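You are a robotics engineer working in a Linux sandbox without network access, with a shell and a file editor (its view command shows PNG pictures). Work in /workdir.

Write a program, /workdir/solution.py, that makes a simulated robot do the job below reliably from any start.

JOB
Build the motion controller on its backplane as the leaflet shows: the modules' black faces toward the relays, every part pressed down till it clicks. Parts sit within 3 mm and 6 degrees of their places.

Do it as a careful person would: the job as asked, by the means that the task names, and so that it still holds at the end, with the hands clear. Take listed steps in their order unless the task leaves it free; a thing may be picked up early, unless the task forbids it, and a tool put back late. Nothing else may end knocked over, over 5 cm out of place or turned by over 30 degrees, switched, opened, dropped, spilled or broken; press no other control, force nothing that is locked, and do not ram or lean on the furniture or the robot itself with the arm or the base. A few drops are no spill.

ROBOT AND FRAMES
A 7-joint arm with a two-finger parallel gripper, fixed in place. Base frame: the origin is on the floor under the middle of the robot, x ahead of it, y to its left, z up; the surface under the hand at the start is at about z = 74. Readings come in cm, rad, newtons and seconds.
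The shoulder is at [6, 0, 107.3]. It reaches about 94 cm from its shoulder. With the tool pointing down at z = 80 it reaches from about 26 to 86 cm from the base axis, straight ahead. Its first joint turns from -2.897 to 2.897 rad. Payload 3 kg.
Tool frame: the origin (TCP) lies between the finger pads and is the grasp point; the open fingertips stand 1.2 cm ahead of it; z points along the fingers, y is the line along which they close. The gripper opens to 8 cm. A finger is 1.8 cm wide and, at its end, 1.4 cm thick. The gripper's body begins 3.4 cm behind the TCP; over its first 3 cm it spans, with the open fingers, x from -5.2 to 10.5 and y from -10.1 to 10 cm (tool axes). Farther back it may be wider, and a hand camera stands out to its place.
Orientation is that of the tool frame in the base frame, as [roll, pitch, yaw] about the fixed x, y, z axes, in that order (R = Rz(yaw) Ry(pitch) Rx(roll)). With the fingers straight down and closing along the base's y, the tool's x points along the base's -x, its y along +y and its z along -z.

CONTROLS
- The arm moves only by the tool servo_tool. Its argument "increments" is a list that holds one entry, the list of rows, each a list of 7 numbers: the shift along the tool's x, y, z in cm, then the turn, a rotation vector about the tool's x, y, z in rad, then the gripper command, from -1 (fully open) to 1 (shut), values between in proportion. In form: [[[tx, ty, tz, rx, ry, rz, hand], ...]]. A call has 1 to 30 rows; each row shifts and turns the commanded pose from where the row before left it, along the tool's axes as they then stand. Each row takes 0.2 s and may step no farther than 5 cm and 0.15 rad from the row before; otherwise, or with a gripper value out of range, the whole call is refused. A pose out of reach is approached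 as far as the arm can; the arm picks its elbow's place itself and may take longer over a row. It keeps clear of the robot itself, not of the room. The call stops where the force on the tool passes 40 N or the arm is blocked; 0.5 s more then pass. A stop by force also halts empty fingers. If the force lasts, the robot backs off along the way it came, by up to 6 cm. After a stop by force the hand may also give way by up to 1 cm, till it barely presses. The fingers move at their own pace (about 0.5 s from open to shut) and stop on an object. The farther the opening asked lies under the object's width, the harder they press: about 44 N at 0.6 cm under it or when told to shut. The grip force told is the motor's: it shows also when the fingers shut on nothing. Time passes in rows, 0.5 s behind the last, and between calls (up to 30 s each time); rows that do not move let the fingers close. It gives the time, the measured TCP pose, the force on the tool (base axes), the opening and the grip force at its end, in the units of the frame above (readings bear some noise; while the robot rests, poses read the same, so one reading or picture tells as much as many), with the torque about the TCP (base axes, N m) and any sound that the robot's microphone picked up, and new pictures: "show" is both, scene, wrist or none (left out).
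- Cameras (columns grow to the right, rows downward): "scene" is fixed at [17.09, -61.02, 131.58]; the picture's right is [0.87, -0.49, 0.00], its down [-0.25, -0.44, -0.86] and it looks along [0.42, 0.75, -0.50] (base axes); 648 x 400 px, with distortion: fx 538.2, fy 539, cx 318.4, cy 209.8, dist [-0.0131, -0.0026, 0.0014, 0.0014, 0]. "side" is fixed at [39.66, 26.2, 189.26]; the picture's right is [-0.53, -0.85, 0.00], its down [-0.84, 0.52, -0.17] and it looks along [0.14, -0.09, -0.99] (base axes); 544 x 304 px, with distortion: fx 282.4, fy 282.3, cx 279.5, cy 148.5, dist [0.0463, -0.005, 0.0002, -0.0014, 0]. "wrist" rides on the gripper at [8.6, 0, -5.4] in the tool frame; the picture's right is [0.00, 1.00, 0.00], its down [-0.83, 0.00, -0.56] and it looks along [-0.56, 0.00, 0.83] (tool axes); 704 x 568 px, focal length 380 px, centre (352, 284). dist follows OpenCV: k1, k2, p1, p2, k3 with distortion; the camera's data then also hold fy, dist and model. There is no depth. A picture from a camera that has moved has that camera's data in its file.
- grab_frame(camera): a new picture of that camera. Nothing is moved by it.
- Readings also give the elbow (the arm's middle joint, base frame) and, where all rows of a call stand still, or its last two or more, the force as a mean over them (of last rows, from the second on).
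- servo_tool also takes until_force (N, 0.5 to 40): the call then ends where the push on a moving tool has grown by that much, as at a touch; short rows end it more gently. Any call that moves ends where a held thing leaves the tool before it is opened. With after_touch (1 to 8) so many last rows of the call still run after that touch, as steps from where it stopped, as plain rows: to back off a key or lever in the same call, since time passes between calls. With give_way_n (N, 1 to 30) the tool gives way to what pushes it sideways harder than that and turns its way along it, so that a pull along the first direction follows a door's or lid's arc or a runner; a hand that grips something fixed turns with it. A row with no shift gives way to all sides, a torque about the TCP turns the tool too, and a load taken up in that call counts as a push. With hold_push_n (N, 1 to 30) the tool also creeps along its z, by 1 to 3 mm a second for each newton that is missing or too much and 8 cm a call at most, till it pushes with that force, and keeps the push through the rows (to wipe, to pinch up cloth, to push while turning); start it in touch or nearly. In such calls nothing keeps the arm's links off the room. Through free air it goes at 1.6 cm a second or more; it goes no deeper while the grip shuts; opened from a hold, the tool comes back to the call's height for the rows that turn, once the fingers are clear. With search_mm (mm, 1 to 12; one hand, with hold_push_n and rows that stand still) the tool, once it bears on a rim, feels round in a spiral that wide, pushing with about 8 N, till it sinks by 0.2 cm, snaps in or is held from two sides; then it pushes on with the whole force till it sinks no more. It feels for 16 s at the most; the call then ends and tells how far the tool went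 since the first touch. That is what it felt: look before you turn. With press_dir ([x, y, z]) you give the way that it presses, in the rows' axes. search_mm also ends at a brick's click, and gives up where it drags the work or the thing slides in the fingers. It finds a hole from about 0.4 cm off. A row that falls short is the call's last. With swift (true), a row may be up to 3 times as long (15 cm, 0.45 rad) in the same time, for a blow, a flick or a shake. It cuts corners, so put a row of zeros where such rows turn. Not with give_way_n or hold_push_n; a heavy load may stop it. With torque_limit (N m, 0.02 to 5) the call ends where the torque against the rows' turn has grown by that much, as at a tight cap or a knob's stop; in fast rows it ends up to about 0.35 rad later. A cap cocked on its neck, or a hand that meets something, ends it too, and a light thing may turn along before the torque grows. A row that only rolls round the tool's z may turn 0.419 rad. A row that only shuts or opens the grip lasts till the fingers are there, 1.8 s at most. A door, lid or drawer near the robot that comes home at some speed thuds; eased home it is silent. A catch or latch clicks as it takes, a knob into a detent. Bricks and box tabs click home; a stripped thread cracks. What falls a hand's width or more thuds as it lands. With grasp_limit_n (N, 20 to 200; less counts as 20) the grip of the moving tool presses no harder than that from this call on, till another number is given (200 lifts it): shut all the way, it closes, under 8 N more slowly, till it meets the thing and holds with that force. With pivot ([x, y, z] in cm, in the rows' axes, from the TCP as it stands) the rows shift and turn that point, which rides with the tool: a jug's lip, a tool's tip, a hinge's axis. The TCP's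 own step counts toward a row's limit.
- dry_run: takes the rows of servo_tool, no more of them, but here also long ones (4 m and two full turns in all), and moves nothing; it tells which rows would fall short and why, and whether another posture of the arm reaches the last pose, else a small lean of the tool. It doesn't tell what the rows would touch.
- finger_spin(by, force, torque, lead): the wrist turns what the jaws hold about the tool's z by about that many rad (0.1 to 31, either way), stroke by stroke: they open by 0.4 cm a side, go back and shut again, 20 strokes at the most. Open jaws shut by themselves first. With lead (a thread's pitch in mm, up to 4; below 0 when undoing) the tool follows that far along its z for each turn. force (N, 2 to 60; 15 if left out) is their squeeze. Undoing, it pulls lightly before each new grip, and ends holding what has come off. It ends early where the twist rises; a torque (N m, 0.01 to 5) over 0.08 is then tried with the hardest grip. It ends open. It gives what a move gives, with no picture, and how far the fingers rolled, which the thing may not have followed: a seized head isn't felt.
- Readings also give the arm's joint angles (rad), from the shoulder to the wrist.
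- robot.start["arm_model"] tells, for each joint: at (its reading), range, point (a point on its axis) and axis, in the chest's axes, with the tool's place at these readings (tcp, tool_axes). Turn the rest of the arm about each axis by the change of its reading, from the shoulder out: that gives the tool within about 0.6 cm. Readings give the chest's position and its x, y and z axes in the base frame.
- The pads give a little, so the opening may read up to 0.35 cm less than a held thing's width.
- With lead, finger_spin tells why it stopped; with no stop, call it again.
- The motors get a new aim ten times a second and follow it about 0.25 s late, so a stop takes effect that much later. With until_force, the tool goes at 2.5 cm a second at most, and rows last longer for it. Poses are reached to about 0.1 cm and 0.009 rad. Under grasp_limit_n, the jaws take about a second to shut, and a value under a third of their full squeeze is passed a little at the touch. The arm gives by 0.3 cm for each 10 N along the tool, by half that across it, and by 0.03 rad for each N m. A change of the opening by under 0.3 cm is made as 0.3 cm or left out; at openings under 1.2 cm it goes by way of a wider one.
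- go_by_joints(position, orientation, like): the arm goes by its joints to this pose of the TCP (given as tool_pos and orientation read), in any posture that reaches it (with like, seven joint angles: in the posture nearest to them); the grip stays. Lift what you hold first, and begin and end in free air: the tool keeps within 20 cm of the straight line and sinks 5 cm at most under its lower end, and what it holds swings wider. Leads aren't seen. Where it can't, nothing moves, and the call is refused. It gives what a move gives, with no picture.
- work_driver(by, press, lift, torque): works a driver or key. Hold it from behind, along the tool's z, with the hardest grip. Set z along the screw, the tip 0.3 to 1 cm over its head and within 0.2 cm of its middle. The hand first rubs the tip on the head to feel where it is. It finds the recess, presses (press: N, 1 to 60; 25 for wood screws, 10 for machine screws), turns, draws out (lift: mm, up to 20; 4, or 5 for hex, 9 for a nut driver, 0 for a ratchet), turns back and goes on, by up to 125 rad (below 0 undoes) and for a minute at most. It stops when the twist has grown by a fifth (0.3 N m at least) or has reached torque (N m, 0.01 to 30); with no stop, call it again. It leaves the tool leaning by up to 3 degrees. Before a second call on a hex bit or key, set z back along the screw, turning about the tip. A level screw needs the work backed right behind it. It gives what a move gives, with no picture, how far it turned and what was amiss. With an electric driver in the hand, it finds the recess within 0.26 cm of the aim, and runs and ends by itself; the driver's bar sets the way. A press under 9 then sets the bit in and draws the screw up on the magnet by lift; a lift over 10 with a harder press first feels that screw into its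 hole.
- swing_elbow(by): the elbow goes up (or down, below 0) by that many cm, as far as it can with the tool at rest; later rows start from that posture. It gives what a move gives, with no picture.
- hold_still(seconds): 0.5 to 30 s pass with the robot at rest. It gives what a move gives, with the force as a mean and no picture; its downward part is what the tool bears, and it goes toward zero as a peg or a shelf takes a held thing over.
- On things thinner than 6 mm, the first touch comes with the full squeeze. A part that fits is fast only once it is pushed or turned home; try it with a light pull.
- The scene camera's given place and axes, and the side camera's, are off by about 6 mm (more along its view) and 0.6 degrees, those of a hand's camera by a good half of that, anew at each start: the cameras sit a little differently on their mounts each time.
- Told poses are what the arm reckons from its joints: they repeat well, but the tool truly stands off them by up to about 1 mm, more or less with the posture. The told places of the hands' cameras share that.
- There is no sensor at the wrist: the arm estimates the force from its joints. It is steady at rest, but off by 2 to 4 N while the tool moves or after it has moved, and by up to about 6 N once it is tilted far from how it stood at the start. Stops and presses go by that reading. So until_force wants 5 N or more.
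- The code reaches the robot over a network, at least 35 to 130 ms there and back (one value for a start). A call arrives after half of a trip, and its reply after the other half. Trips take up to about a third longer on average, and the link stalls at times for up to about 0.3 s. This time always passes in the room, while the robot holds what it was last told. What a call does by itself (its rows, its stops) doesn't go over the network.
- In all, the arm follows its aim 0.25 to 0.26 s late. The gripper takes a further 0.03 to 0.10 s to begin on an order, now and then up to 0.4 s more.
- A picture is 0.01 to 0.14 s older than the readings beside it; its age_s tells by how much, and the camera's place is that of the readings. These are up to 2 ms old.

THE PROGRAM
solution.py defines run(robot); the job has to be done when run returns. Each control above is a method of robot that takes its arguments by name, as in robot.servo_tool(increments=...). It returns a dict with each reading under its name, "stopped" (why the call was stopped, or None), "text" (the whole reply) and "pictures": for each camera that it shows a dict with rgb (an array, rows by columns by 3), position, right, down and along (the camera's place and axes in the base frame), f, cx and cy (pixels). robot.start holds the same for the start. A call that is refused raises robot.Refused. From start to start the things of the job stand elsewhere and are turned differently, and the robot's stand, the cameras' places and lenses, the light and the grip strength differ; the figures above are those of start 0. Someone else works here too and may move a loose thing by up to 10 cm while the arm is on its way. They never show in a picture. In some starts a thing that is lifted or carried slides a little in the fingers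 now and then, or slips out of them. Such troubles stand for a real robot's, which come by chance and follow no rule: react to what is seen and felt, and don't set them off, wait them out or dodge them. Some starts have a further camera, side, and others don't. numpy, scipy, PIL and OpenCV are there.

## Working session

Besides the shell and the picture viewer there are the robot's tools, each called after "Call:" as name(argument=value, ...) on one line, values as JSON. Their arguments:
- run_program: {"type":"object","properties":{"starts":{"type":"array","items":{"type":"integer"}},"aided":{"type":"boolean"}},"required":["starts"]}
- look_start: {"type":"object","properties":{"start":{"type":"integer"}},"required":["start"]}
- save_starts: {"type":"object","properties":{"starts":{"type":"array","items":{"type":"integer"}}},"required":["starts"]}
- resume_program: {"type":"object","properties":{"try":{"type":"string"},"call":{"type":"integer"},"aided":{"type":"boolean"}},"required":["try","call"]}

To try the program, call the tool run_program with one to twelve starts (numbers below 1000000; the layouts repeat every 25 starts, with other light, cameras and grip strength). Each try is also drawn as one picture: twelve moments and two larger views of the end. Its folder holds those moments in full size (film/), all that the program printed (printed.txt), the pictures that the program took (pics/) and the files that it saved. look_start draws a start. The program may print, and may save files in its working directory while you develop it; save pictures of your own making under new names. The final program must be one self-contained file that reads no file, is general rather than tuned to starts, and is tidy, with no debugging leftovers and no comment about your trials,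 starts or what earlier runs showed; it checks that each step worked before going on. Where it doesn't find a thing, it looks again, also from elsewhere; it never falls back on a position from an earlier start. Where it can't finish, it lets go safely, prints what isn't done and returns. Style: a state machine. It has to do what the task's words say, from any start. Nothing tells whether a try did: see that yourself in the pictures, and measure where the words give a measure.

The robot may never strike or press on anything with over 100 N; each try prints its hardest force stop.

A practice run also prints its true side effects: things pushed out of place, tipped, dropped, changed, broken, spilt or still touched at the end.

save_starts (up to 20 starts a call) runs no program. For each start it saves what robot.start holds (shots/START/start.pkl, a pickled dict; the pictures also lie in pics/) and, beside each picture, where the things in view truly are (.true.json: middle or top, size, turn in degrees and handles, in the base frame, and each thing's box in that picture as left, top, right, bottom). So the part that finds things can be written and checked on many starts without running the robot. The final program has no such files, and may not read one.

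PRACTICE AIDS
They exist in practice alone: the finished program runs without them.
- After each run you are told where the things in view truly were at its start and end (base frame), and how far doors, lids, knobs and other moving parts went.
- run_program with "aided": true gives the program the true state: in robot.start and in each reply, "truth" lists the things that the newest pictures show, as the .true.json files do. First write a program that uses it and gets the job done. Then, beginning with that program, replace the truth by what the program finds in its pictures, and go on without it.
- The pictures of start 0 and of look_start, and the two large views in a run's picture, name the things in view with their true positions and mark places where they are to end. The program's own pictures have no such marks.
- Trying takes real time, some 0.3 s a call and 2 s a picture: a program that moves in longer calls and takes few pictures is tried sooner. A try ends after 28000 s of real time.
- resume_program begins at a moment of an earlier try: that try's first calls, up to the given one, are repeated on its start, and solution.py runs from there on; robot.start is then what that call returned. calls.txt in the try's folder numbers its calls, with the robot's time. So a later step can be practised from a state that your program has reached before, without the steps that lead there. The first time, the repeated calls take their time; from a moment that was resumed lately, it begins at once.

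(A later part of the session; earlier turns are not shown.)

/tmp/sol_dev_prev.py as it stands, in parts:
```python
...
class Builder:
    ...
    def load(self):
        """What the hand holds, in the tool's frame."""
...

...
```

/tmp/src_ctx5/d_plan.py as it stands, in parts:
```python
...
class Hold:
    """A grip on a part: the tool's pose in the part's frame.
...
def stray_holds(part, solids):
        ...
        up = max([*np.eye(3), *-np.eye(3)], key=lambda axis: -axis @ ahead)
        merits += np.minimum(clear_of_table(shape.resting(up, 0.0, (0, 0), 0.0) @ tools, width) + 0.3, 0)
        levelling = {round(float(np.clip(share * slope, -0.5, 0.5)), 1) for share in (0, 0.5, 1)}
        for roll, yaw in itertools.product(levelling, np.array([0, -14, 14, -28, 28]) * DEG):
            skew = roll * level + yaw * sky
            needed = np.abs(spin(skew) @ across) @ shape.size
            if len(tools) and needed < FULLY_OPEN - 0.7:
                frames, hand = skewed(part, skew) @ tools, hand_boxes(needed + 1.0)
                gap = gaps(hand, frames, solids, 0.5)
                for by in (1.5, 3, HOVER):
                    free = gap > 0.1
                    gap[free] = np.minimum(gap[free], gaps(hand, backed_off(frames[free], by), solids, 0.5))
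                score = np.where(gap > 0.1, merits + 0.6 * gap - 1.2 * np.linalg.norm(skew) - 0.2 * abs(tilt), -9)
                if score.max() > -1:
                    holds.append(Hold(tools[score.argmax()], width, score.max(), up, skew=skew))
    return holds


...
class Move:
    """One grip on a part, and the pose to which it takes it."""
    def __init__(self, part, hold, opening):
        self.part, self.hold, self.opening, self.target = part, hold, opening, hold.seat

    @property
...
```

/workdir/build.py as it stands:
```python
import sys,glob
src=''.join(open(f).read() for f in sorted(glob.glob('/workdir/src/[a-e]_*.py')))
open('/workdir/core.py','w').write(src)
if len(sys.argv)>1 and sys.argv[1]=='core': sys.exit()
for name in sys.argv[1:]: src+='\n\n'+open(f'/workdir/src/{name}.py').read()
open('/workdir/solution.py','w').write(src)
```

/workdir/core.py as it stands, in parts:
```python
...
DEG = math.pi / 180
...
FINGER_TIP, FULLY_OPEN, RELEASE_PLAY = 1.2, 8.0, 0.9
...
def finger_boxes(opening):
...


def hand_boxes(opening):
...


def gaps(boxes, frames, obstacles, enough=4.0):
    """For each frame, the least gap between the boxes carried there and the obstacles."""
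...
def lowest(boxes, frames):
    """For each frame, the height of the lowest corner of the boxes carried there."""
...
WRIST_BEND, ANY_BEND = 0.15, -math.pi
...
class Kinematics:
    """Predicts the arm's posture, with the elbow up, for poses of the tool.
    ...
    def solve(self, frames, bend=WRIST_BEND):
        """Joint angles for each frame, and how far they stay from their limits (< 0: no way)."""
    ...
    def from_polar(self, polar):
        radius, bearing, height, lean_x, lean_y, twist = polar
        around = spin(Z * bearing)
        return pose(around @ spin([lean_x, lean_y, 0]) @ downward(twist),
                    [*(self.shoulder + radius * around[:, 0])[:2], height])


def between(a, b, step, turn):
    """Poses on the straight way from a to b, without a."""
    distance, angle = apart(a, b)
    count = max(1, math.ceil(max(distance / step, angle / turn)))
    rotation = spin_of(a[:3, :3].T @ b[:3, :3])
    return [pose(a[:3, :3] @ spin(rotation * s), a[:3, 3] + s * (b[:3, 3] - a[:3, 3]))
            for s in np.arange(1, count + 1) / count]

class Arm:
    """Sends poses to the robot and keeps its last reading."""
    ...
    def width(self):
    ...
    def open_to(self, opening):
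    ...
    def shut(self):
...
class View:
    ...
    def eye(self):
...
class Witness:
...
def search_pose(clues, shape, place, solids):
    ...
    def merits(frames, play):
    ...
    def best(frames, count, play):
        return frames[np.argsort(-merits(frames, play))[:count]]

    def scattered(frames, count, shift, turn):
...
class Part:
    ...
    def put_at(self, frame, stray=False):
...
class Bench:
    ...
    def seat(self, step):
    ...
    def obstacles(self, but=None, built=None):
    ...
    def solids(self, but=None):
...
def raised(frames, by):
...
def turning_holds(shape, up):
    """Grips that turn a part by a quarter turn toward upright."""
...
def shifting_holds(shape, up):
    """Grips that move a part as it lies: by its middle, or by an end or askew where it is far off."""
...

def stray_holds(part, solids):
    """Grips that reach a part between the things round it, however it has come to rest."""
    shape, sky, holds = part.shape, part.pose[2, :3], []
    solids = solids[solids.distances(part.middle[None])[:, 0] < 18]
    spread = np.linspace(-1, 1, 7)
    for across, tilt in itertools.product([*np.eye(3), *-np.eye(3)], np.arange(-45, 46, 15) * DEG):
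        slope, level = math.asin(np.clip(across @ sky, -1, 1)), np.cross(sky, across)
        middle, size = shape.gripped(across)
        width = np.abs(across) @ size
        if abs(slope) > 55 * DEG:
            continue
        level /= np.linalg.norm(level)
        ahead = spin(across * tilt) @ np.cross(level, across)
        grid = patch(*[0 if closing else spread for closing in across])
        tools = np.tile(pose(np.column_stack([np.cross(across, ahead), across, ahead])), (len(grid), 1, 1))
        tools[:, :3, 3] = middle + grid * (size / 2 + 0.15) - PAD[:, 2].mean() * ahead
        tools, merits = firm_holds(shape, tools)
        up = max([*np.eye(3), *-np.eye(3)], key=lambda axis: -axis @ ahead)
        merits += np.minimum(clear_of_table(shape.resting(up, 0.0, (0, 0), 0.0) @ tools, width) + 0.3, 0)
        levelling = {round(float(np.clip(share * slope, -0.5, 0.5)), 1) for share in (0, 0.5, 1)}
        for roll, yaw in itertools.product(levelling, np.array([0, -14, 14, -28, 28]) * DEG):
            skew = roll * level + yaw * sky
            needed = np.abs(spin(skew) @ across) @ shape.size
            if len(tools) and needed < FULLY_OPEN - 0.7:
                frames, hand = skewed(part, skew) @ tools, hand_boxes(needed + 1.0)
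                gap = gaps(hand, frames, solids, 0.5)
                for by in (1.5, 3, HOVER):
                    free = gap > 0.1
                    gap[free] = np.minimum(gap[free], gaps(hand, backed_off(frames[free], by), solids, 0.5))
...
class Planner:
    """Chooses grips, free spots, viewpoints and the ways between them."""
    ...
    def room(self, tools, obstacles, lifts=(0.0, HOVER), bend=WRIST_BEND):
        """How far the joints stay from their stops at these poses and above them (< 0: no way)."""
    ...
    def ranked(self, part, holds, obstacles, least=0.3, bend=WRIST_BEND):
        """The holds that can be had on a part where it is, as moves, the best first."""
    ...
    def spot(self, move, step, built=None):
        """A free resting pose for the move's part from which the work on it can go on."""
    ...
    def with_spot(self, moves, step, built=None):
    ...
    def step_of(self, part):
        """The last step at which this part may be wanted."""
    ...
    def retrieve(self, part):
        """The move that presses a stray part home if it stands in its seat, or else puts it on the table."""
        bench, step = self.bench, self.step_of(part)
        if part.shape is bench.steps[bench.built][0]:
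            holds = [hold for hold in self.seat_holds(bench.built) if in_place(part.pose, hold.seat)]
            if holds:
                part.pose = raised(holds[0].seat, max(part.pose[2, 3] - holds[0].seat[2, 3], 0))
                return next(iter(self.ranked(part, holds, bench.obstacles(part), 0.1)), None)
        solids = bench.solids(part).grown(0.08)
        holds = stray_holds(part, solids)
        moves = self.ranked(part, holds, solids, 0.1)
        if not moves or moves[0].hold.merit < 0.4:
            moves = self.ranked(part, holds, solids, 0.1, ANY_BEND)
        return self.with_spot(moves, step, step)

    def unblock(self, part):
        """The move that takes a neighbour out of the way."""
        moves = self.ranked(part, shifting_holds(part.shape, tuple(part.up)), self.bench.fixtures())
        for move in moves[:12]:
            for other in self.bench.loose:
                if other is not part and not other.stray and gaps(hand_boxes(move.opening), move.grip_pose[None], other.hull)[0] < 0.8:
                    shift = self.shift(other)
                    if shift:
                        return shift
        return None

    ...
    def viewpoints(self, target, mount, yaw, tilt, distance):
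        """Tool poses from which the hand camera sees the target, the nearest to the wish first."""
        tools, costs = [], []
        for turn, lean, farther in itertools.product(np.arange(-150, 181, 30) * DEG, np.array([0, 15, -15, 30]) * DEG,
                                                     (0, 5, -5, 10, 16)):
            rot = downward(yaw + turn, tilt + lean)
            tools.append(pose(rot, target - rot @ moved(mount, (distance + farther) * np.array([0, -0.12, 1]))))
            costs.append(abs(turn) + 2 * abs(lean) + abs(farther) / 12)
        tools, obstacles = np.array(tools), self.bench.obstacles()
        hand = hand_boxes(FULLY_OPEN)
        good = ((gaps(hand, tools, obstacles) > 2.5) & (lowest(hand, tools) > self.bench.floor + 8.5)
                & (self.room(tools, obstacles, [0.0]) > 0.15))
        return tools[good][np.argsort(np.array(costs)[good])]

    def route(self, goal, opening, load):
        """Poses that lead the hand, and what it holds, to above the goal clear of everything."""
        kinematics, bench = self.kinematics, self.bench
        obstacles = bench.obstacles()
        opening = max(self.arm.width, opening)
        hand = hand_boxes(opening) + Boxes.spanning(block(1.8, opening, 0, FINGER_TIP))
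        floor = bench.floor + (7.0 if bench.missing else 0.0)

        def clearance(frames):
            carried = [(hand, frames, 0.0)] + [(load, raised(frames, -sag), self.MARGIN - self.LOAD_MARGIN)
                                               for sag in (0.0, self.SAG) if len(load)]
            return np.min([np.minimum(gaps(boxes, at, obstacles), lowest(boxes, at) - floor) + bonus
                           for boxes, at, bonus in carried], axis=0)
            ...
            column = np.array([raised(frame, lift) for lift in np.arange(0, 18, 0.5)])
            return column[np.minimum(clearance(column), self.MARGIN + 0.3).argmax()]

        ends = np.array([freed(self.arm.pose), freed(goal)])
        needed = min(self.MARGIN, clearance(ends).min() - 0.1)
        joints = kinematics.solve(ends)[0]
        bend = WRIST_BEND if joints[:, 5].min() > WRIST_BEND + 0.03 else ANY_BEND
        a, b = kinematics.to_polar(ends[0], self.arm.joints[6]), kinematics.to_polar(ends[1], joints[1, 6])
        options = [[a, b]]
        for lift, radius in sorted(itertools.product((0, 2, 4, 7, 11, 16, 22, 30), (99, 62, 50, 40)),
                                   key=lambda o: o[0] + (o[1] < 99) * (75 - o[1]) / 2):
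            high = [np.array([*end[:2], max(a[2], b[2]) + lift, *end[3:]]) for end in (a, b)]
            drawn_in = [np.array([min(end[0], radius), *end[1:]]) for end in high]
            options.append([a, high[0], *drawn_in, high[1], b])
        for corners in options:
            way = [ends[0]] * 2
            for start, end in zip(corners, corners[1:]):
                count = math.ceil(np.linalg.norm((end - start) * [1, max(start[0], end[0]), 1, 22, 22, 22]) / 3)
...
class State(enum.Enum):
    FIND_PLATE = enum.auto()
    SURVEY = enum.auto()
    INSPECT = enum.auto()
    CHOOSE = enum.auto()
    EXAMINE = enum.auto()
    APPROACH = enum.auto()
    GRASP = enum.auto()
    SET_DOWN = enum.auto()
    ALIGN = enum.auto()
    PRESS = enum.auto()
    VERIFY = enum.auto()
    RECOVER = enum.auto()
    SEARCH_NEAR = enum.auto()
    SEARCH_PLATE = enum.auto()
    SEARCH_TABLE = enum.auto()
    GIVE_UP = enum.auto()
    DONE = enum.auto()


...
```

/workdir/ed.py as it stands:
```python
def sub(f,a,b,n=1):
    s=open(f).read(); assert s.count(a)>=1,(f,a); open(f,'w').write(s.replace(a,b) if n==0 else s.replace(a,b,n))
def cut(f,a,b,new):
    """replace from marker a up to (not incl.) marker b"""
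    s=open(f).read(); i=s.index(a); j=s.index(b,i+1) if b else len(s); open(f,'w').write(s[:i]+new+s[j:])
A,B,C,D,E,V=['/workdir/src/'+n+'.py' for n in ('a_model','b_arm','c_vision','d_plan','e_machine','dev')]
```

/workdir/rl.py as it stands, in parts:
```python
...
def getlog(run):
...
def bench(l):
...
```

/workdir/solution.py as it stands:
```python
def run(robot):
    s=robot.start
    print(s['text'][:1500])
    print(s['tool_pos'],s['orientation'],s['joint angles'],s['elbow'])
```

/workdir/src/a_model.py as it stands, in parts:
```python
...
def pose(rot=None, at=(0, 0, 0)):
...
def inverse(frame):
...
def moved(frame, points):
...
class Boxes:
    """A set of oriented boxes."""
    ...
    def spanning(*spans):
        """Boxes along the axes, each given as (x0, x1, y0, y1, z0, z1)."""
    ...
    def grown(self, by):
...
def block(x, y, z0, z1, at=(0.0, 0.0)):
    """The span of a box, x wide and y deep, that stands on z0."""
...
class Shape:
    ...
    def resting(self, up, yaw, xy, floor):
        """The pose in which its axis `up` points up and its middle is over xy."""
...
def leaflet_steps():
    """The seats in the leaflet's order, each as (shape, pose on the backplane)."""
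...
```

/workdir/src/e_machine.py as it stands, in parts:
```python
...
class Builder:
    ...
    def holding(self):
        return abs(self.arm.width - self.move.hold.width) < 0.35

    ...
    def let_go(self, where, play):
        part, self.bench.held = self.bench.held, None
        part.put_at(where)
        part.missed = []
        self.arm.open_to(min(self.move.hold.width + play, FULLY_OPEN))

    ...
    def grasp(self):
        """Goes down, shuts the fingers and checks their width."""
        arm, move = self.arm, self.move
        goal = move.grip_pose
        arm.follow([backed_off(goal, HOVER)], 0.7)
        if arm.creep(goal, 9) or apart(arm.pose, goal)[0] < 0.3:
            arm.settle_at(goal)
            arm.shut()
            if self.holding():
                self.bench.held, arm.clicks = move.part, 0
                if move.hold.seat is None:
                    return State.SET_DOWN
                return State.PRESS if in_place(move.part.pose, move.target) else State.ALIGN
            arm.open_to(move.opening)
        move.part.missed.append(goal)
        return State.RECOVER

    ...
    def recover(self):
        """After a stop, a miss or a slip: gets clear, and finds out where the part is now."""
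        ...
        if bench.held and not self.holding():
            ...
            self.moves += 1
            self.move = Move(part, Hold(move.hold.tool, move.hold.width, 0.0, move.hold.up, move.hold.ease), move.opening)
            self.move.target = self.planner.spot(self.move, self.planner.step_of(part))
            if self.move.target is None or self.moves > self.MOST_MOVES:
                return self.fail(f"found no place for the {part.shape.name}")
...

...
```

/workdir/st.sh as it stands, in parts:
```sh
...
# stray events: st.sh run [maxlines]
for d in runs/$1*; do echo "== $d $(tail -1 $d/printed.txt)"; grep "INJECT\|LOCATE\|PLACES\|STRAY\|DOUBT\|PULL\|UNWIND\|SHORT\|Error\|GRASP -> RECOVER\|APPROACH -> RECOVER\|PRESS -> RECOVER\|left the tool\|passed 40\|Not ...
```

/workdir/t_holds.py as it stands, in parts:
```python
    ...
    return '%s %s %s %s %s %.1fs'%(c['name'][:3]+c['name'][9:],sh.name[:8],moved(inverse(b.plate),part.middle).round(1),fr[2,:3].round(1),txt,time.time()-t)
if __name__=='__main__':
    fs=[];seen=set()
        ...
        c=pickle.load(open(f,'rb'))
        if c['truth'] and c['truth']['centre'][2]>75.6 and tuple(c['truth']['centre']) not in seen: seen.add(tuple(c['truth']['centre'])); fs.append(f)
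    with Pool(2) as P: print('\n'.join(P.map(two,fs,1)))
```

Call:
resume_program(try="017_start109", call=510)

```text
start 109: the program ran to its end; ended at 1105 s after 0 calls; force stops 0; side effects: none; picture: runs/020_start109/film.png
truly, at the start (base frame, cm): supply module middle [69.8, -33.2, 75.9], turned 165.0 degrees; processor module middle [68.4, -15.0, 76.2], turned 119.0 degrees; input module middle [51.8, 16.6, 75.2], turned -170.0 degrees; output module middle [33.9, -44.5, 75.2], turned 173.0 degrees; safety module middle [43.2, -14.4, 75.2], turned 78.0 degrees; axis module middle [53.0, -57.9, 75.5], turned -129.0 degrees; terminal block middle [67.9, 27.3, 74.7], turned 178.0 degrees; memory block middle [35.5, 12.0, 74.7], turned -95.0 degrees; terminal block middle [37.7, 0.3, 74.7], turned -39.0 degrees; terminal block middle [73.9, -40.8, 74.7], turned -25.0 degrees; terminal block middle [41.4, -39.4, 74.7], turned -52.0 degrees; terminal block middle [69.1, -54.9, 74.7], turned 153.0 degrees; plug-in relay middle [59.6, 4.4, 75.1], turned 77.0 degrees; plug-in relay middle [33.5, -15.5, 75.1], turned 180.0 degrees; plug-in relay middle [65.1, 14.0, 75.1], turned -126.0 degrees; fuse carrier middle [57.0, -40.4, 74.7], turned 48.0 degrees
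truly, at the end (base frame, cm): supply module middle [58.7, -8.2, 78.2], turned -90.0 degrees; processor module middle [58.7, -13.3, 78.2], turned -90.0 degrees; input module middle [58.7, -17.7, 78.2], turned -90.0 degrees; output module middle [58.7, -21.1, 78.2], turned -90.0 degrees; safety module middle [58.7, -24.5, 78.2], turned -91.0 degrees; axis module middle [58.7, -28.2, 78.2], turned -90.0 degrees; terminal block middle [58.7, -8.2, 82.0], turned 90.0 degrees; memory block middle [58.7, -13.3, 82.0], turned -90.0 degrees; terminal block middle [58.7, -17.7, 82.0], turned -90.0 degrees; terminal block middle [58.7, -21.1, 82.0], turned -89.0 degrees; terminal block middle [58.7, -24.5, 82.0], turned -90.0 degrees; terminal block middle [69.1, -54.9, 74.7], turned 153.0 degrees; plug-in relay middle [59.6, 4.4, 75.1], turned 77.0 degrees; plug-in relay middle [33.5, -15.5, 75.1], turned 180.0 degrees; plug-in relay middle [65.1, 14.0, 75.1], turned -126.0 degrees; fuse carrier middle [57.0, -40.4, 74.7], turned 48.0 degrees
time: 1105.2
tool_pos: [70.11, -52.41, 87.62]
orientation: [-3.134, 0.261, 1.355]
wrist_force: [0.8, 0.0, -0.2]
ft_torque: [0.15, 0.07, -0.07]
width: 7.99
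finger_force: 0.1
joint angles: [-0.506, 1.318, -0.431, 0.522, 0.182, 1.234, 1.136]
elbow: [32.7, -18.71, 107.87]
joints allow a turn about the tool's z of: [0.873, -4.887]
chest position: [0.01, 0.02, 107.31]
chest axes: [[1.0, 0.0, -0.0001], [0.0, 1.0, 0.0], [0.0001, 0.0, 1.0]]
[70.11, -52.41, 87.62] [-3.134, 0.261, 1.355] [-0.506, 1.318, -0.431, 0.522, 0.182, 1.234, 1.136] [32.7, -18.71, 107.87]
```

```bash
cd /workdir && cat > /tmp/e2.py <<'EOF'
from ed import *
sub(C,'''        return frames[np.argsort(-merits(frames, play))[:count]]
''','''        scores = np.concatenate([merits(some, play) for some in np.array_split(frames, len(frames) // 300 + 1)])
        return frames[np.argsort(-scores)[:count]]
''')
cut(D,'''        hand = hand_boxes(FULLY_OPEN)
        good = ((gaps''','''    def route(''','''        hand, room = hand_boxes(FULLY_OPEN), self.room(tools, obstacles, [0.0])
        good = (gaps(hand, tools, obstacles) > 2.5) & (lowest(hand, tools) > self.bench.floor + 8.5) & (room > 0.15)
        return tools[good][np.argsort((costs + 5 * np.maximum(0.45 - room, 0))[good])]

''')
cut(D,'''        options = [[a, b]]
''',None,'''        options, slanted = [[a, b]], []
        for lift, radius in sorted(itertools.product((0, 2, 4, 7, 11, 16, 22, 30), (99, 62, 50, 40)),
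                                   key=lambda o: o[0] + (o[1] < 99) * (75 - o[1]) / 2):
            high = [np.array([*end[:2], max(a[2], b[2]) + lift, *end[3:]]) for end in (a, b)]
            drawn_in = [np.array([min(end[0], radius), *end[1:]]) for end in high]
            options.append([a, high[0], *drawn_in, high[1], b])
            slanted.append([a, *drawn_in, b])
        ways_out = []
        for corners in options + slanted:
            way = kinematics.polar_way(corners)
            if clearance(way).min() >= needed:
                free = self.room(way, obstacles, [0.0], bend) > 0.02
                if free.all():
                    return way
                if free[free.argmax():].all():
                    ways_out.append((free.argmax(), way))
        return min(ways_out, key=lambda option: option[0], default=(0, None))[1]
''')
sub(D,'''        """Poses that lead the hand, and what it holds, to above the goal clear of everything."""''',
'''        """Poses that lead the hand, and what it holds, to above the goal clear of everything.

        If the arm stands at one of its limits, it is the way that leaves that limit soonest.
        """''')
sub(B,'''                    [*(self.shoulder + radius * around[:, 0])[:2], height])
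''','''                    [*(self.shoulder + radius * around[:, 0])[:2], height])

    def polar_way(self, corners):
        """Tool poses along straight lines between polar corners, with a pause at each corner."""
        way = [corners[0]] * 2
        for start, end in zip(corners, corners[1:]):
            count = math.ceil(np.linalg.norm((end - start) * [1, max(start[0], end[0]), 1, 22, 22, 22]) / 3)
            way += [*np.linspace(start, end, count + 1)[1:], end] if count else []
        return np.array([self.from_polar(polar) for polar in way])
''')
EOF
./py /tmp/e2.py && python3 build.py core && cat > t_route.py <<'EOF'
from rl import *
import time
L=getlog('018_start109'); l=[l for l in L if l['state']=='EXAMINE' and bench(l).built==11][0]; b=bench(l)
S=pickle.load(open('shots/9/start.pkl','rb')); K=Kinematics(S)
class R: start=S
arm=Arm(R); pl=Planner(arm,K,b); part=b.parts[11]
for rd in (dict(tool_pos=[70.11, -52.41, 87.62],orientation=[-3.134, 0.261, 1.355],q=[-0.506, 1.318, -0.431, 0.522, 0.182, 1.234, 1.136]),dict(tool_pos=[70.17, -52.34, 90.72],orientation=[-3.138, 0.263, 1.348],q=[-0.494, 1.285, -0.471, 0.513, 0.215, 1.279, 1.129])):
    arm.reading={**rd,'joint angles':rd['q'],'width':8}
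    print('here',K.solve(arm.pose[None]),pl.room(arm.pose[None],b.obstacles(),[0.]))
    for turn in (-1.6,.4,2.4):
        w=part.middle-K.shoulder; T=pl.viewpoints(part.middle,l['mount'],math.atan2(w[1],w[0])+turn,0,17.4)
        t=time.time(); way=pl.route(T[0],8,Boxes())
        print(turn,T[0][:3,3],K.solve(T[:1])[0],None if way is None else (len(way),way[:4,:3,3].round(0).tolist()),'%.2fs'%(time.time()-t))
EOF
./py t_route.py
```

```text
here (array([[-0.63,  1.31,  0.  ,  0.51, -0.26,  1.25,  1.22]]), array([-1.])) [-1.]
-1.6 [ 70.83 -48.88  88.42] [[-0.6   1.08  0.    0.88 -0.27  1.1   1.31]] (5, [[70.0, -52.0, 88.0], [70.0, -52.0, 88.0], [70.0, -51.0, 88.0], [71.0, -49.0, 88.0]]) 0.88s
0.4 [ 66.51 -53.64  84.73] [[-0.74  1.    0.    1.17  0.16  0.74 -0.53]] (15, [[70.0, -52.0, 88.0], [70.0, -52.0, 88.0], [70.0, -53.0, 87.0], [70.0, -53.0, 87.0]]) 0.96s
2.4 [ 68.41 -52.39  84.8 ] [[-0.67  1.07  0.    1.03 -0.24  0.88 -2.21]] (29, [[70.0, -52.0, 88.0], [70.0, -52.0, 88.0], [70.0, -52.0, 88.0], [70.0, -52.0, 87.0]]) 1.05s
here (array([[-0.63,  1.26,  0.  ,  0.51, -0.25,  1.29,  1.22]]), array([-1.])) [-1.]
-1.6 [ 70.83 -48.88  88.42] [[-0.6   1.08  0.    0.88 -0.27  1.1   1.31]] (5, [[70.0, -52.0, 91.0], [70.0, -52.0, 91.0], [71.0, -51.0, 90.0], [71.0, -49.0, 88.0]]) 0.87s
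0.4 [ 66.51 -53.64  84.73] [[-0.74  1.    0.    1.17  0.16  0.74 -0.53]] (15, [[70.0, -52.0, 91.0], [70.0, -52.0, 91.0], [70.0, -52.0, 90.0], [70.0, -53.0, 90.0]]) 0.95s
2.4 [ 68.41 -52.39  84.8 ] [[-0.67  1.07  0.    1.03 -0.24  0.88 -2.21]] (29, [[70.0, -52.0, 91.0], [70.0, -52.0, 91.0], [70.0, -52.0, 90.0], [70.0, -52.0, 90.0]]) 1.06s
```

```bash
cd /workdir && cat > t_synth.py <<'EOF'
"""synthetic strays near the backplane: how often does a move exist?  t_synth.py N"""
from rl import *
import sys,time,core
from multiprocessing import Pool
cv2.setNumThreads(1)
def benches():
    out={}
    for d in sorted(glob.glob('runs/01[02568]*')):
        try: L=getlog(d.split('/')[-1])
        except Exception: continue
        k=int(d.split('start')[1])%25
        ls=[l for l in L if l['state'] not in('FIND_PLATE','SURVEY')]
        if ls and k not in out: out[k]=ls[min(6,len(ls)-1)]['snap']
    return out
def make(seed):
    rng=np.random.default_rng(seed); k=sorted(BN)[seed%len(BN)]; b=bench(dict(snap=BN[k],held=None))
    step=int(rng.integers(3,17)); b.built=step
    for i,p in enumerate(b.parts):
        p.stray=False; p.sure=True
        if i<step: p.seated=True; p.pose=b.seat(i)
        elif p.pose is None: p.pose=p.shape.resting(X,0,(0,-80),b.floor)
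    part=b.parts[step]; sh=part.shape; seat=b.steps[step][1][:3,3]
    relief=sum((bx for bx,_ in PLATE_LOOKS[:2]),Boxes()).at(b.plate)+Boxes.spanning(block(400,400,b.floor-1,b.floor))
    tall=sum((p.hull for p in b.parts if p is not part),LEAFLET_BOXES.at(b.leaflet))
    while True:
        xy=seat[:2]+rng.normal(0,4.5,2); up=[X,X,X,Y,Y,Z,-Z][rng.integers(7)]
        f=sh.resting(up,rng.uniform(0,7),moved(b.plate,[*xy,0]),b.floor)
        col=np.array([raised(f,h) for h in np.arange(0,3,.05)])
        f=col[(gaps(sh.hull,col,relief)>-.01).argmax()]
        if gaps(sh.hull,f[None],tall)[0]>0.02: break
    part.put_at(f,True)
    return k,b,part,Planner(None,Kinematics(pickle.load(open(f'shots/{k}/start.pkl','rb'))),b)
def one(seed):
    k,b,part,pl=make(seed); t=time.process_time(); mv=pl.retrieve(part); t=time.process_time()-t
    m=moved(inverse(b.plate),part.middle)
    return dict(seed=seed,k=k,name=part.shape.name,m=m,up=part.up,r=np.linalg.norm((part.middle-pl.kinematics.shoulder)[:2]),merit=mv and mv.hold.merit,skew=mv and np.degrees(np.linalg.norm(mv.hold.skew)),t=t,built=b.built)
import os
BN=pickle.load(open('/tmp/bn.pkl','rb')) if os.path.exists('/tmp/bn.pkl') else benches()
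pickle.dump(BN,open('/tmp/bn.pkl','wb'))
if __name__=='__main__':
    seeds=range(int(sys.argv[1])) if len(sys.argv)==2 else map(int,sys.argv[1:])
    with Pool(2) as P: R=P.map(one,seeds,4)
    for r in R:
        if r['merit'] is None or r['merit']<.15: print(r['seed'],'L%d'%r['k'],r['name'][:12],r['built'],r['m'].round(1),r['up'].astype(int),'r%.0f'%r['r'],'NONE' if r['merit'] is None else '%.2f skew %.0f'%(r['merit'],r['skew']))
    print(len(BN),'layouts; none',sum(r['merit'] is None for r in R),'weak',sum(r['merit'] is not None and r['merit']<.15 for r in R),'of',len(R),'time %.1f max %.1f'%(np.mean([r['t'] for r in R]),max(r['t'] for r in R)))
EOF
export OMP_NUM_THREADS=1 OPENBLAS_NUM_THREADS=1; time ./py t_synth.py 240
```

```text
0 L0 relay 14 [-1.4 -1.9  2. ] [0 1 0] r56 NONE
3 L3 relay 14 [-2.8 -5.8  2.9] [0 1 0] r50 -0.02 skew 28
33 L8 fuse carrier 15 [ 2.7 -2.2  1.9] [0 1 0] r54 NONE
45 L20 fuse carrier 15 [ 2.4 -4.2  1.9] [0 1 0] r52 NONE
54 L4 memory block 7 [-5.6  8.8  0.9] [1 0 0] r69 0.10 skew 28
55 L5 fuse carrier 16 [13.4  3.7  3.4] [0 1 0] r57 0.08 skew 28
86 L11 fuse carrier 16 [ 8.7 -1.8  1.9] [0 1 0] r48 0.10 skew 28
99 L24 fuse carrier 16 [ 7.7 -4.6  3.2] [0 1 0] r50 0.02 skew 28
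113 L13 memory block 7 [-0.3 14.2  1.4] [ 0  0 -1] r65 NONE
171 L21 relay 14 [-0.4 -2.6  2.6] [1 0 0] r55 -0.02 skew 28
172 L22 memory block 7 [-8.   8.   0.9] [1 0 0] r77 NONE
173 L23 relay 14 [-1.2 -3.8  2.6] [1 0 0] r53 -0.09 skew 28
206 L6 yellow termi 10 [6.1 9.4 1.6] [ 0  0 -1] r75 NONE
222 L22 white termin 8 [0.  8.4 1.6] [ 0  0 -1] r75 NONE
239 L14 relay 14 [-1.4 -4.8  2.9] [0 1 0] r45 0.04 skew 14
25 layouts; none 7 weak 8 of 240 time 0.8 max 1.2
real	1m44.412s
user	3m18.181s
sys	0m2.080s
```

```bash
cd /workdir && cat > t_syn2.py <<'EOF'
from t_synth import *
for seed in map(int,sys.argv[1:]):
    k,b,part,pl=make(seed); solids=b.solids(part).grown(.08); H=stray_holds(part,solids)
    M=pl.ranked(part,H,solids,.1,ANY_BEND)
    print(seed,part.shape.name,'holds',len(H),'ranked',len(M),[(m.hold.up.astype(int).tolist(),round(m.hold.merit,2),pl.spot(m,pl.step_of(part),pl.step_of(part)) is not None) for m in M[:6]])
for sh in dict.fromkeys(s for s,_ in leaflet_steps()):
    print(sh.name,[(up.astype(int).tolist(),len(turning_holds(sh,tuple(up))),len(shifting_holds(sh,tuple(up)))) for up in (X,Y,-Z)])
EOF
./py t_syn2.py 0 33 45 113 172 206 222
```

```text
0 relay holds 0 ranked 0 []
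33 fuse carrier holds 2 ranked 0 []
45 fuse carrier holds 0 ranked 0 []
113 memory block holds 0 ranked 0 []
172 memory block holds 4 ranked 0 []
206 yellow terminal block holds 14 ranked 0 []
222 white terminal block holds 11 ranked 0 []
supply module [([1, 0, 0], 7, 280), ([0, 1, 0], 7, 280), ([0, 0, -1], 28, 280)]
processor module [([1, 0, 0], 7, 280), ([0, 1, 0], 7, 280), ([0, 0, -1], 28, 280)]
input module [([1, 0, 0], 7, 280), ([0, 1, 0], 7, 280), ([0, 0, -1], 24, 280)]
output module [([1, 0, 0], 7, 280), ([0, 1, 0], 7, 280), ([0, 0, -1], 24, 280)]
safety module [([1, 0, 0], 7, 280), ([0, 1, 0], 7, 280), ([0, 0, -1], 24, 280)]
axis module [([1, 0, 0], 7, 280), ([0, 1, 0], 7, 280), ([0, 0, -1], 28, 280)]
blue terminal block [([1, 0, 0], 4, 280), ([0, 1, 0], 7, 280), ([0, 0, -1], 18, 280)]
memory block [([1, 0, 0], 6, 280), ([0, 1, 0], 7, 280), ([0, 0, -1], 14, 280)]
white terminal block [([1, 0, 0], 4, 280), ([0, 1, 0], 7, 280), ([0, 0, -1], 18, 280)]
red terminal block [([1, 0, 0], 4, 280), ([0, 1, 0], 7, 280), ([0, 0, -1], 18, 280)]
yellow terminal block [([1, 0, 0], 4, 280), ([0, 1, 0], 7, 280), ([0, 0, -1], 18, 280)]
green terminal block [([1, 0, 0], 4, 280), ([0, 1, 0], 7, 280), ([0, 0, -1], 18, 280)]
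relay [([1, 0, 0], 7, 140), ([0, 1, 0], 7, 140), ([0, 0, -1], 24, 280)]
fuse carrier [([1, 0, 0], 5, 280), ([0, 1, 0], 7, 280), ([0, 0, -1], 18, 280)]
```

```bash
cd /workdir && grep -B3 -A4 "GRASP -> RECOVER" runs/01[0256]*/printed.txt | grep "MOVE\|c[0-9]* {\|GRASP -> REC" | cut -c6-230 | head -40; echo; for d in runs/01[56]*; do awk '/MOVE.*STRAY/{m=$0} /GRASP ->/{if(m!=""){print m, $0; m=""}}' $d/printed.txt; done | sed 's/.*tilt/tilt/; s/-> \[.*c=[0-9]*//' | awk '{k=($6>20?"28":($6>5?"14":"0")); n[k]++; if($0~/RECOVER/)f[k]++} END{for(k in n)print "skew",k,n[k],"missed",f[k]+0}'; grep -B6 -A3 "passed 40" runs/016_start19/printed.txt | cut -c1-200
```

```text
010_start25/printed.txt-    c546 {'until_force': 9} [56.46, 40.21, 75.61] F [-1.9, -1.5, -0.6] w 4.55   
010_start25/printed.txt:[14] t=1066 c=550 GRASP -> RECOVER (0.0s)
010_start25/printed.txt-  MOVE relay turn [57.04 39.1  75.12] [1. 0. 0.] tilt 51 skew 0 open 5.1 merit 1.03 -> [52.62 42.97 74.02]
010_start26/printed.txt-    c125 {'until_force': 9} [48.02, -47.19, 76.43] F [1.4, 1.5, 0.2] w 7.75   stopped in row 10: the arm was blocked (forearm on something outside); the commanded pose is now the measured 
010_start26/printed.txt:[3] t=270 c=125 GRASP -> RECOVER (0.0s)
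010_start26/printed.txt-  MOVE output module turn [ 47.46 -47.13  75.05] [1. 0. 0.] tilt 49 skew 0 open 7.8 merit 1.09 -> [ 47.37 -47.06  73.85]
010_start26/printed.txt-    c132 {'until_force': 9} [47.95, -47.25, 76.44] F [2.5, 2.1, 1.4] w 7.75   stopped in row 10: the arm was blocked (forearm on something outside); the commanded pose is now the measured 
010_start26/printed.txt:[3] t=281 c=132 GRASP -> RECOVER (0.0s)
010_start26/printed.txt-  MOVE output module turn [ 47.59 -47.08  75.05] [1. 0. 0.] tilt 49 skew 0 open 7.8 merit 1.09 -> [ 47.37 -47.06  73.85]
010_start26/printed.txt-    c139 {'until_force': 9} [48.03, -47.17, 76.28] F [1.7, 3.5, 0.3] w 7.75   stopped in row 11: the arm was blocked (forearm on something outside); the commanded pose is now the measured 
010_start26/printed.txt:[3] t=293 c=139 GRASP -> RECOVER (0.0s)
010_start26/printed.txt-  MOVE output module turn [ 47.57 -47.07  75.05] [1. 0. 0.] tilt 49 skew 0 open 7.8 merit 1.09 -> [ 47.37 -47.06  73.85]
012_start27/printed.txt-    c287 {'until_force': 9} [63.84, -14.87, 79.54] F [-0.3, -1.3, -0.6] w 5.8   
012_start27/printed.txt:[6] t=581 c=287 GRASP -> RECOVER (0.0s)
012_start27/printed.txt-  MOVE blue terminal block turn [ 63.57 -14.21  74.77] [1. 0. 0.] tilt 51 skew 0 open 5.8 merit 0.54 -> [ 67.43 -16.19  74.07]
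012_start27/printed.txt-    c294 {'until_force': 9} [64.0, -14.97, 79.56] F [-1.6, -2.0, 1.4] w 5.8   
012_start27/printed.txt:[6] t=597 c=294 GRASP -> RECOVER (0.0s)
012_start27/printed.txt-  MOVE blue terminal block turn [ 63.6  -14.2   74.77] [1. 0. 0.] tilt 51 skew 0 open 5.8 merit 0.54 -> [ 67.43 -16.19  74.07]
012_start27/printed.txt-    c301 {'until_force': 9} [63.97, -14.99, 79.88] F [-1.1, -2.1, 2.7] w 5.8   
012_start27/printed.txt:[6] t=614 c=301 GRASP -> RECOVER (0.0s)
012_start27/printed.txt-  MOVE blue terminal block turn [ 63.52 -14.24  74.77] [1. 0. 0.] tilt 51 skew 0 open 5.8 merit 0.54 -> [ 67.43 -16.19  74.07]
012_start27/printed.txt-    c310 {'until_force': 9} [63.93, -14.88, 79.58] F [-2.1, -2.1, 0.8] w 5.8   
012_start27/printed.txt:[6] t=635 c=310 GRASP -> RECOVER (0.0s)
012_start27/printed.txt-  MOVE blue terminal block turn [ 63.6  -14.23  74.77] [1. 0. 0.] tilt 51 skew 0 open 5.8 merit 0.54 -> [ 67.43 -16.19  74.07]
012_start27/printed.txt-    c317 {'until_force': 9} [63.95, -14.88, 79.54] F [-1.7, -1.5, -1.6] w 5.8   
012_start27/printed.txt:[6] t=647 c=317 GRASP -> RECOVER (0.0s)
012_start27/printed.txt-  MOVE blue terminal block turn [ 63.56 -14.22  74.77] [1. 0. 0.] tilt 51 skew 0 open 5.8 merit 0.54 -> [ 67.43 -16.19  74.07]
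012_start27/printed.txt-    c324 {'until_force': 9} [63.98, -14.95, 79.61] F [-0.7, -2.8, 0.2] w 5.8   
012_start27/printed.txt:[6] t=657 c=324 GRASP -> RECOVER (0.0s)
012_start27/printed.txt-  MOVE blue terminal block turn [ 63.57 -14.15  74.77] [1. 0. 0.] tilt 51 skew 0 open 5.8 merit 0.54 -> [ 67.43 -16.19  74.07]
012_start27/printed.txt-    c331 {'until_force': 9} [64.01, -14.94, 79.6] F [-2.0, -0.3, 0.4] w 5.8   
012_start27/printed.txt:[6] t=667 c=331 GRASP -> RECOVER (0.0s)
012_start27/printed.txt-  MOVE blue terminal block turn [ 63.61 -14.21  74.77] [1. 0. 0.] tilt 51 skew 0 open 5.8 merit 0.54 -> [ 67.43 -16.19  74.07]
012_start27/printed.txt-    c338 {'until_force': 9} [63.9, -14.93, 79.61] F [-0.3, -2.0, 1.4] w 5.8   
012_start27/printed.txt:[6] t=678 c=338 GRASP -> RECOVER (0.0s)
012_start27/printed.txt-  MOVE blue terminal block turn [ 63.58 -14.27  74.77] [1. 0. 0.] tilt 51 skew 0 open 5.8 merit 0.54 -> [ 67.43 -16.19  74.07]
012_start27/printed.txt-    c345 {'until_force': 9} [63.96, -14.95, 79.62] F [-0.7, -4.0, 0.5] w 5.8   
012_start27/printed.txt:[6] t=692 c=345 GRASP -> RECOVER (0.0s)
012_start27/printed.txt-  MOVE blue terminal block turn [ 63.59 -14.23  74.77] [1. 0. 0.] tilt 51 skew 0 open 5.8 merit 0.54 -> [ 67.43 -16.19  74.07]
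012_start27/printed.txt-    c352 {'until_force': 9} [63.96, -14.89, 80.0] F [-0.7, -2.7, 1.0] w 5.8   

skew 0 47 missed 6
skew 14 9 missed 4
skew 28 2 missed 1
```

```bash
cd /workdir && for d in runs/016*; do echo == $d; awk '/MOVE/{m=$0; s=""} /^    c[0-9]+ /{s=s"\n"$0} /(GRASP|APPROACH) -> RECOVER/{print m s; print $0}' $d/printed.txt | sed 's/  */ /g; s/; the commanded.*//' | cut -c1-200; done; grep -n "40 N\|over 40\|blocked\|passed" runs/016_start19/printed.txt | cut -c1-260
```

```text
== runs/016_start19
== runs/016_start20
== runs/016_start21
== runs/016_start22
 MOVE white terminal block STRAY [53.44 59.95 74.87] [1. 0. 0.] tilt -0 roll 0 skew 28 open 5.0 merit -0.14 -> [56.56 37.27 74.71]
 c791 {'until_force': 9} [54.68, 61.34, 75.58] F [-1.0, -0.3, 0.0] w 5.0 
[8] t=1743 c=795 GRASP -> RECOVER (0.0s)
== runs/016_start23
== runs/016_start24
808:    c1028 {'hold_push_n': 30, 'search_mm': 3} [48.64, 37.3, 78.23] F [5.6, 1.2, -0.8] w 2.14 snap [0.07, -0.01, -0.57] stopped in row 5: the force on the tool passed its limit at 40 N (the readings are from after the stop); the c
977:    c1240 {} [59.76, 23.29, 77.79] F [0.2, 0.7, 1.5] w 1.33   stopped in row 1: the force on the tool passed its limit at 40 N (the readings are from after the stop); the c
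```

```bash
cd /workdir && sed -n 966,990p runs/016_start19/printed.txt | grep -v "pic " | sed 's/  */ /g; s/; the commanded.*//' | cut -c1-200; sed -n 805,812p runs/016_start19/printed.txt | cut -c1-200;  grep -n "LOCATE white term" runs/016_start22/printed.txt | head -5 | cut -c1-200
```

```text
 PLACES fuse carrier [(5.4, [7.8, -6.2, 2.3])]
 LOCATE fuse carrier SEARCH_PLATE merit 1.74 share 0.78 [ 7.89 -5.87 2.08] sky [ 0.76 -0.65 -0.01] err 0.10 tilt 90/90
[15] t=2653 c=1234 SEARCH_PLATE -> CHOOSE (5.8s)
[15] t=2653 c=1234 CHOOSE -> APPROACH (2.5s)
 MOVE fuse carrier STRAY [60.48 23.88 76.11] [1. 0. 0.] tilt -7 roll 22 skew 40 open 4.4 merit 0.17 -> [67.54 15.36 75.33]
[15] t=2664 c=1235 APPROACH -> GRASP (0.0s)
 c1237 {'until_force': 9} [59.99, 22.96, 77.25] F [2.2, -0.3, -0.8] w 4.4 
 c1240 {} [59.76, 23.29, 77.79] F [0.2, 0.7, 1.5] w 1.33 stopped in row 1: the force on the tool passed its limit at 40 N (the readings are from after the stop); the c
[15] t=2670 c=1240 GRASP -> SET_DOWN (0.0s)
 c1242 {'until_force': 5} [67.55, 13.14, 77.26] F [3.5, -0.1, -0.9] w 1.33 stopped in row 8: the force on the tool changed by as much as was asked
 c1243 {'until_force': 8} [67.55, 13.16, 77.26] F [4.7, 1.0, -0.4] w 1.33 stopped in row 3: the force on the tool changed by as much as was asked
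[15] t=2678 c=1244 SET_DOWN -> CHOOSE (0.0s)
[15] t=2678 c=1244 CHOOSE -> APPROACH (0.1s)
 MOVE fuse carrier turn [67.54 13.81 75.33] [-0. -1. -0.] tilt 53 roll 0 skew 0 open 3.8 merit 0.98 -> [67.54 13.81 74.03]
[15] t=2686 c=1247 APPROACH -> GRASP (0.1s)
 c1249 {'until_force': 9} [67.69, 12.5, 75.88] F [3.5, 0.5, 0.3] w 3.83 
[15] t=2692 c=1252 GRASP -> SET_DOWN (0.0s)
 c1255 {'until_force': 5} [68.16, 13.48, 76.8] F [3.1, -0.7, 3.6] w 1.34 stopped in row 11: the force on the tool changed by as much as was asked
[15] t=2704 c=1256 SET_DOWN -> CHOOSE (0.0s)
[15] t=2704 c=1256 CHOOSE -> APPROACH (0.0s)
    c1024 {'until_force': 7} [48.55, 37.24, 79.52] F [0.1, 0.4, -2.6] w 2.14   
[12] t=2231 c=1026 ALIGN -> PRESS (0.0s)
    c1027 {'until_force': 7} [48.51, 37.33, 78.97] F [2.5, 2.3, -0.3] w 2.14   stopped in row 5: the force on the tool changed by as much as was asked; the commanded pose now lies on the ro
    c1028 {'hold_push_n': 30, 'search_mm': 3} [48.64, 37.3, 78.23] F [5.6, 1.2, -0.8] w 2.14 snap [0.07, -0.01, -0.57] stopped in row 5: the force on the tool passed its limit at 40 N (the readings ar
[12] t=2241 c=1029 PRESS -> VERIFY (0.0s)
    pic 211 VERIFY
    SEATCHECK ok relay 1 colour 0.70 edges 0.92 off 0.14 
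[13] t=2242 c=1031 VERIFY -> CHOOSE (0.1s)
563:    LOCATE white terminal block EXAMINE merit 2.44 share 0.88 [-42.95  -1.81   0.68] sky [ 1.    0.01 -0.  ] err 0.05 tilt 90/90
581:    LOCATE white terminal block EXAMINE merit 2.51 share 0.89 [-35.6  -28.39   0.69] sky [1.   0.01 0.01] err 0.07 tilt 90/89
619:    LOCATE white terminal block SEARCH_PLATE merit 2.14 share 0.88 [2.39 9.7  0.86] sky [ 0.99 -0.1  -0.01] err 0.09 tilt 90/90
639:    LOCATE white terminal block SEARCH_PLATE merit 2.01 share 0.94 [2.48 9.25 0.87] sky [ 0.99 -0.12 -0.05] err 0.04 tilt 90/93
644:    LOCATE white terminal block CHOOSE merit 2.09 share 0.93 [2.49 9.24 0.84] sky [-0.99  0.12 -0.05] err 0.07 tilt 90/93
```

```bash
cd /workdir && cat > /tmp/e3.py <<'EOF'
from ed import *
sub(D,'''def stray_holds(part, solids):
    """Grips that reach a part between the things round it, however it has come to rest."""
''','''def stray_holds(part, solids, tilts, yaws):
    """Grips that reach a part between the things round it, however it has come to rest."""
''')
sub(D,"itertools.product([*np.eye(3), *-np.eye(3)], np.arange(-45, 46, 15) * DEG)","itertools.product([*np.eye(3), *-np.eye(3)], tilts)")
sub(D,"itertools.product(levelling, np.array([0, -14, 14, -28, 28]) * DEG)","itertools.product(levelling, yaws)")
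cut(D,'''        holds = stray_holds(part, solids)
''','''    def unblock''','''        for step_size, most_skew, bend in ((15, 15, WRIST_BEND), (5, 45, ANY_BEND)):
            tilts, yaws = (np.arange(-most, most + 1, step_size) * DEG for most in (50 // step_size * step_size, most_skew))
            moves = self.ranked(part, stray_holds(part, solids, tilts, yaws), solids, 0.1, bend)
            if moves and moves[0].hold.merit > 0.5:
                break
        return self.with_spot(moves, step, step)

''')
EOF
./py /tmp/e3.py && python3 build.py core && export OMP_NUM_THREADS=1 OPENBLAS_NUM_THREADS=1; time ./py t_synth.py 0 3 33 45 54 55 86 99 113 171 172 173 206 222 239; ./py t_holds.py 016_start22
```

```text
45 L20 fuse carrier 15 [ 2.4 -4.2  1.9] [0 1 0] r52 NONE
54 L4 memory block 7 [-5.6  8.8  0.9] [1 0 0] r69 0.15 skew 25
55 L5 fuse carrier 16 [13.4  3.7  3.4] [0 1 0] r57 0.14 skew 40
86 L11 fuse carrier 16 [ 8.7 -1.8  1.9] [0 1 0] r48 0.15 skew 30
99 L24 fuse carrier 16 [ 7.7 -4.6  3.2] [0 1 0] r50 0.04 skew 25
113 L13 memory block 7 [-0.3 14.2  1.4] [ 0  0 -1] r65 NONE
172 L22 memory block 7 [-8.   8.   0.9] [1 0 0] r77 NONE
173 L23 relay 14 [-1.2 -3.8  2.6] [1 0 0] r53 0.02 skew 20
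25 layouts; none 3 weak 5 of 15 time 9.6 max 13.9
01622_00 processo [-4.3  1.4  5.6] [-0.  0.  1.]  across [-0. -1. -0.] tilt -0 roll -0 skew 0 open 7.8 merit 1.23 up [0. 0. 1.] 0.4s
01622_01 output m [6.8 2.7 3.4] [-1.  0.  0.]  across [0. 1. 0.] tilt -0 roll 0 skew 0 open 6.4 merit 1.20 up [-1. -0. -0.] 0.4s
01622_02 blue ter [-5.2  2.2  8.2] [ 1.  0. -0.]  across [0. 1. 0.] tilt 0 roll 0 skew 0 open 4.4 merit 0.87 up [1. 0. 0.] 0.4s
real	1m14.223s
user	2m22.117s
sys	0m2.816s
```

```bash
cd /workdir && sed -i "s/c\['truth'\]\['centre'\]\[2\]>75.6/(c['truth']['centre'][2]>75.6 or sys.argv[1:])/" t_holds.py && export OMP_NUM_THREADS=1 OPENBLAS_NUM_THREADS=1; ./py t_holds.py 016_start22_0[345]; cat > /tmp/l13.py <<'EOF'
from t_synth import *
for k in sorted(BN):
    b=bench(dict(snap=BN[k],held=None)); S=pickle.load(open(f'shots/{k}/start.pkl','rb')); K=Kinematics(S)
    print(k,(inverse(b.plate)@b.leaflet)[:2,3].round(0),'r',np.linalg.norm((moved(b.plate,[[-10,8,0],[10,8,0]])-K.shoulder)[:,:2],axis=1).round(0),end='; ')
EOF
./py /tmp/l13.py
```

```text
01622_03 white te [2.4 9.7 0.9] [ 1.  -0.1 -0. ]  across [0. 0. 1.] tilt 10 roll -0 skew 20 open 4.7 merit 0.37 up [1. 0. 0.] 11.8s
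01622_04 white te [2.5 9.3 0.9] [ 1.  -0.1 -0.1]  across [0. 0. 1.] tilt 10 roll 3 skew 8 open 4.1 merit 0.50 up [1. 0. 0.] 16.1s
0 [-1. 24.] r [68. 63.]; 1 [ 8. 22.] r [59. 66.]; 2 [-0. 24.] r [62. 58.]; 3 [-9. 22.] r [66. 59.]; 4 [ 5. 21.] r [71. 62.]; 5 [-8. 23.] r [58. 60.]; 6 [ 5. 22.] r [69. 76.]; 7 [ 1. 22.] r [64. 71.]; 8 [-6. 23.] r [59. 66.]; 9 [-9. 23.] r [58. 64.]; 10 [-4. 22.] r [62. 72.]; 11 [ 4. 20.] r [62. 58.]; 12 [-6. 24.] r [68. 63.]; 13 [ 5. 22.] r [62. 58.]; 14 [-6. 24.] r [59. 58.]; 15 [ 5. 23.] r [59. 66.]; 16 [ 3. 24.] r [63. 69.]; 17 [-3. 22.] r [65. 62.]; 18 [10. 19.] r [75. 69.]; 19 [-11.  22.] r [69. 73.]; 20 [11. 22.] r [68. 63.]; 21 [-9. 22.] r [68. 63.]; 22 [ 3. 24.] r [77. 74.]; 23 [-6. 22.] r [60. 69.]; 24 [-7. 23.] r [65. 63.]; 
```

```bash
cd /workdir && cat > /tmp/e4.py <<'EOF'
from ed import *
sub(D,'''                gap = gaps(hand, frames, solids, 0.5)
''','''                gap = np.minimum(gaps(hand, frames, solids, 0.5), gaps(finger_boxes(width), frames, solids, 0.5) + 0.15)
''')
sub(D,'''        self.part, self.hold, self.opening, self.target = part, hold, opening, hold.seat
''','''        self.part, self.hold, self.opening = part, hold, opening
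        self.width, self.target = hold.width, hold.seat
''')
sub(E,"return abs(self.arm.width - self.move.hold.width) < 0.35","return abs(self.arm.width - self.move.width) < 0.35")
sub(E,"self.arm.open_to(min(self.move.hold.width + play, FULLY_OPEN))","self.arm.open_to(min(self.move.width + play, FULLY_OPEN))")
sub(E,'''        """Goes down, shuts the fingers and checks their width."""''','''        """Goes down, shuts the fingers and checks their width; a stray part may be caught by its corners."""''')
sub(E,'''            arm.shut()
            if self.holding():''','''            arm.shut()
            if move.part.stray and move.hold.skew.any() and move.width < arm.width < move.opening - 0.7:
                move.width = arm.width
            if self.holding():''')
sub(E,'''            self.move = Move(part, Hold(move.hold.tool, move.hold.width, 0.0, move.hold.up, move.hold.ease), move.opening)
            self.move.target = self.planner.spot(self.move, self.planner.step_of(part))
            if self.move.target is None or self.moves > self.MOST_MOVES:''','''            move.target = self.planner.spot(move, self.planner.step_of(part))
            if move.target is None or self.moves > self.MOST_MOVES:''')
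EOF
./py /tmp/e4.py && grep -n "hold.seat\|\.skew" src/d_plan.py src/e_machine.py | cut -c1-150
```

```text
src/d_plan.py:219:        self.ease, self.skew, self.seat = ease, skew, seat
src/d_plan.py:224:        return skewed(part, self.skew) @ self.tool
src/d_plan.py:376:        self.width, self.target = hold.width, hold.seat
src/d_plan.py:494:            holds = [hold for hold in self.seat_holds(bench.built) if in_place(part.pose, hold.seat)]
src/d_plan.py:522:        holds = [hold for hold in shifting_holds(part.shape, tuple(part.up)) if not hold.skew.any()]
src/e_machine.py:271:            if move.part.stray and move.hold.skew.any() and move.width < arm.width < move.opening - 0.7:
src/e_machine.py:275:                if move.hold.seat is None:
```

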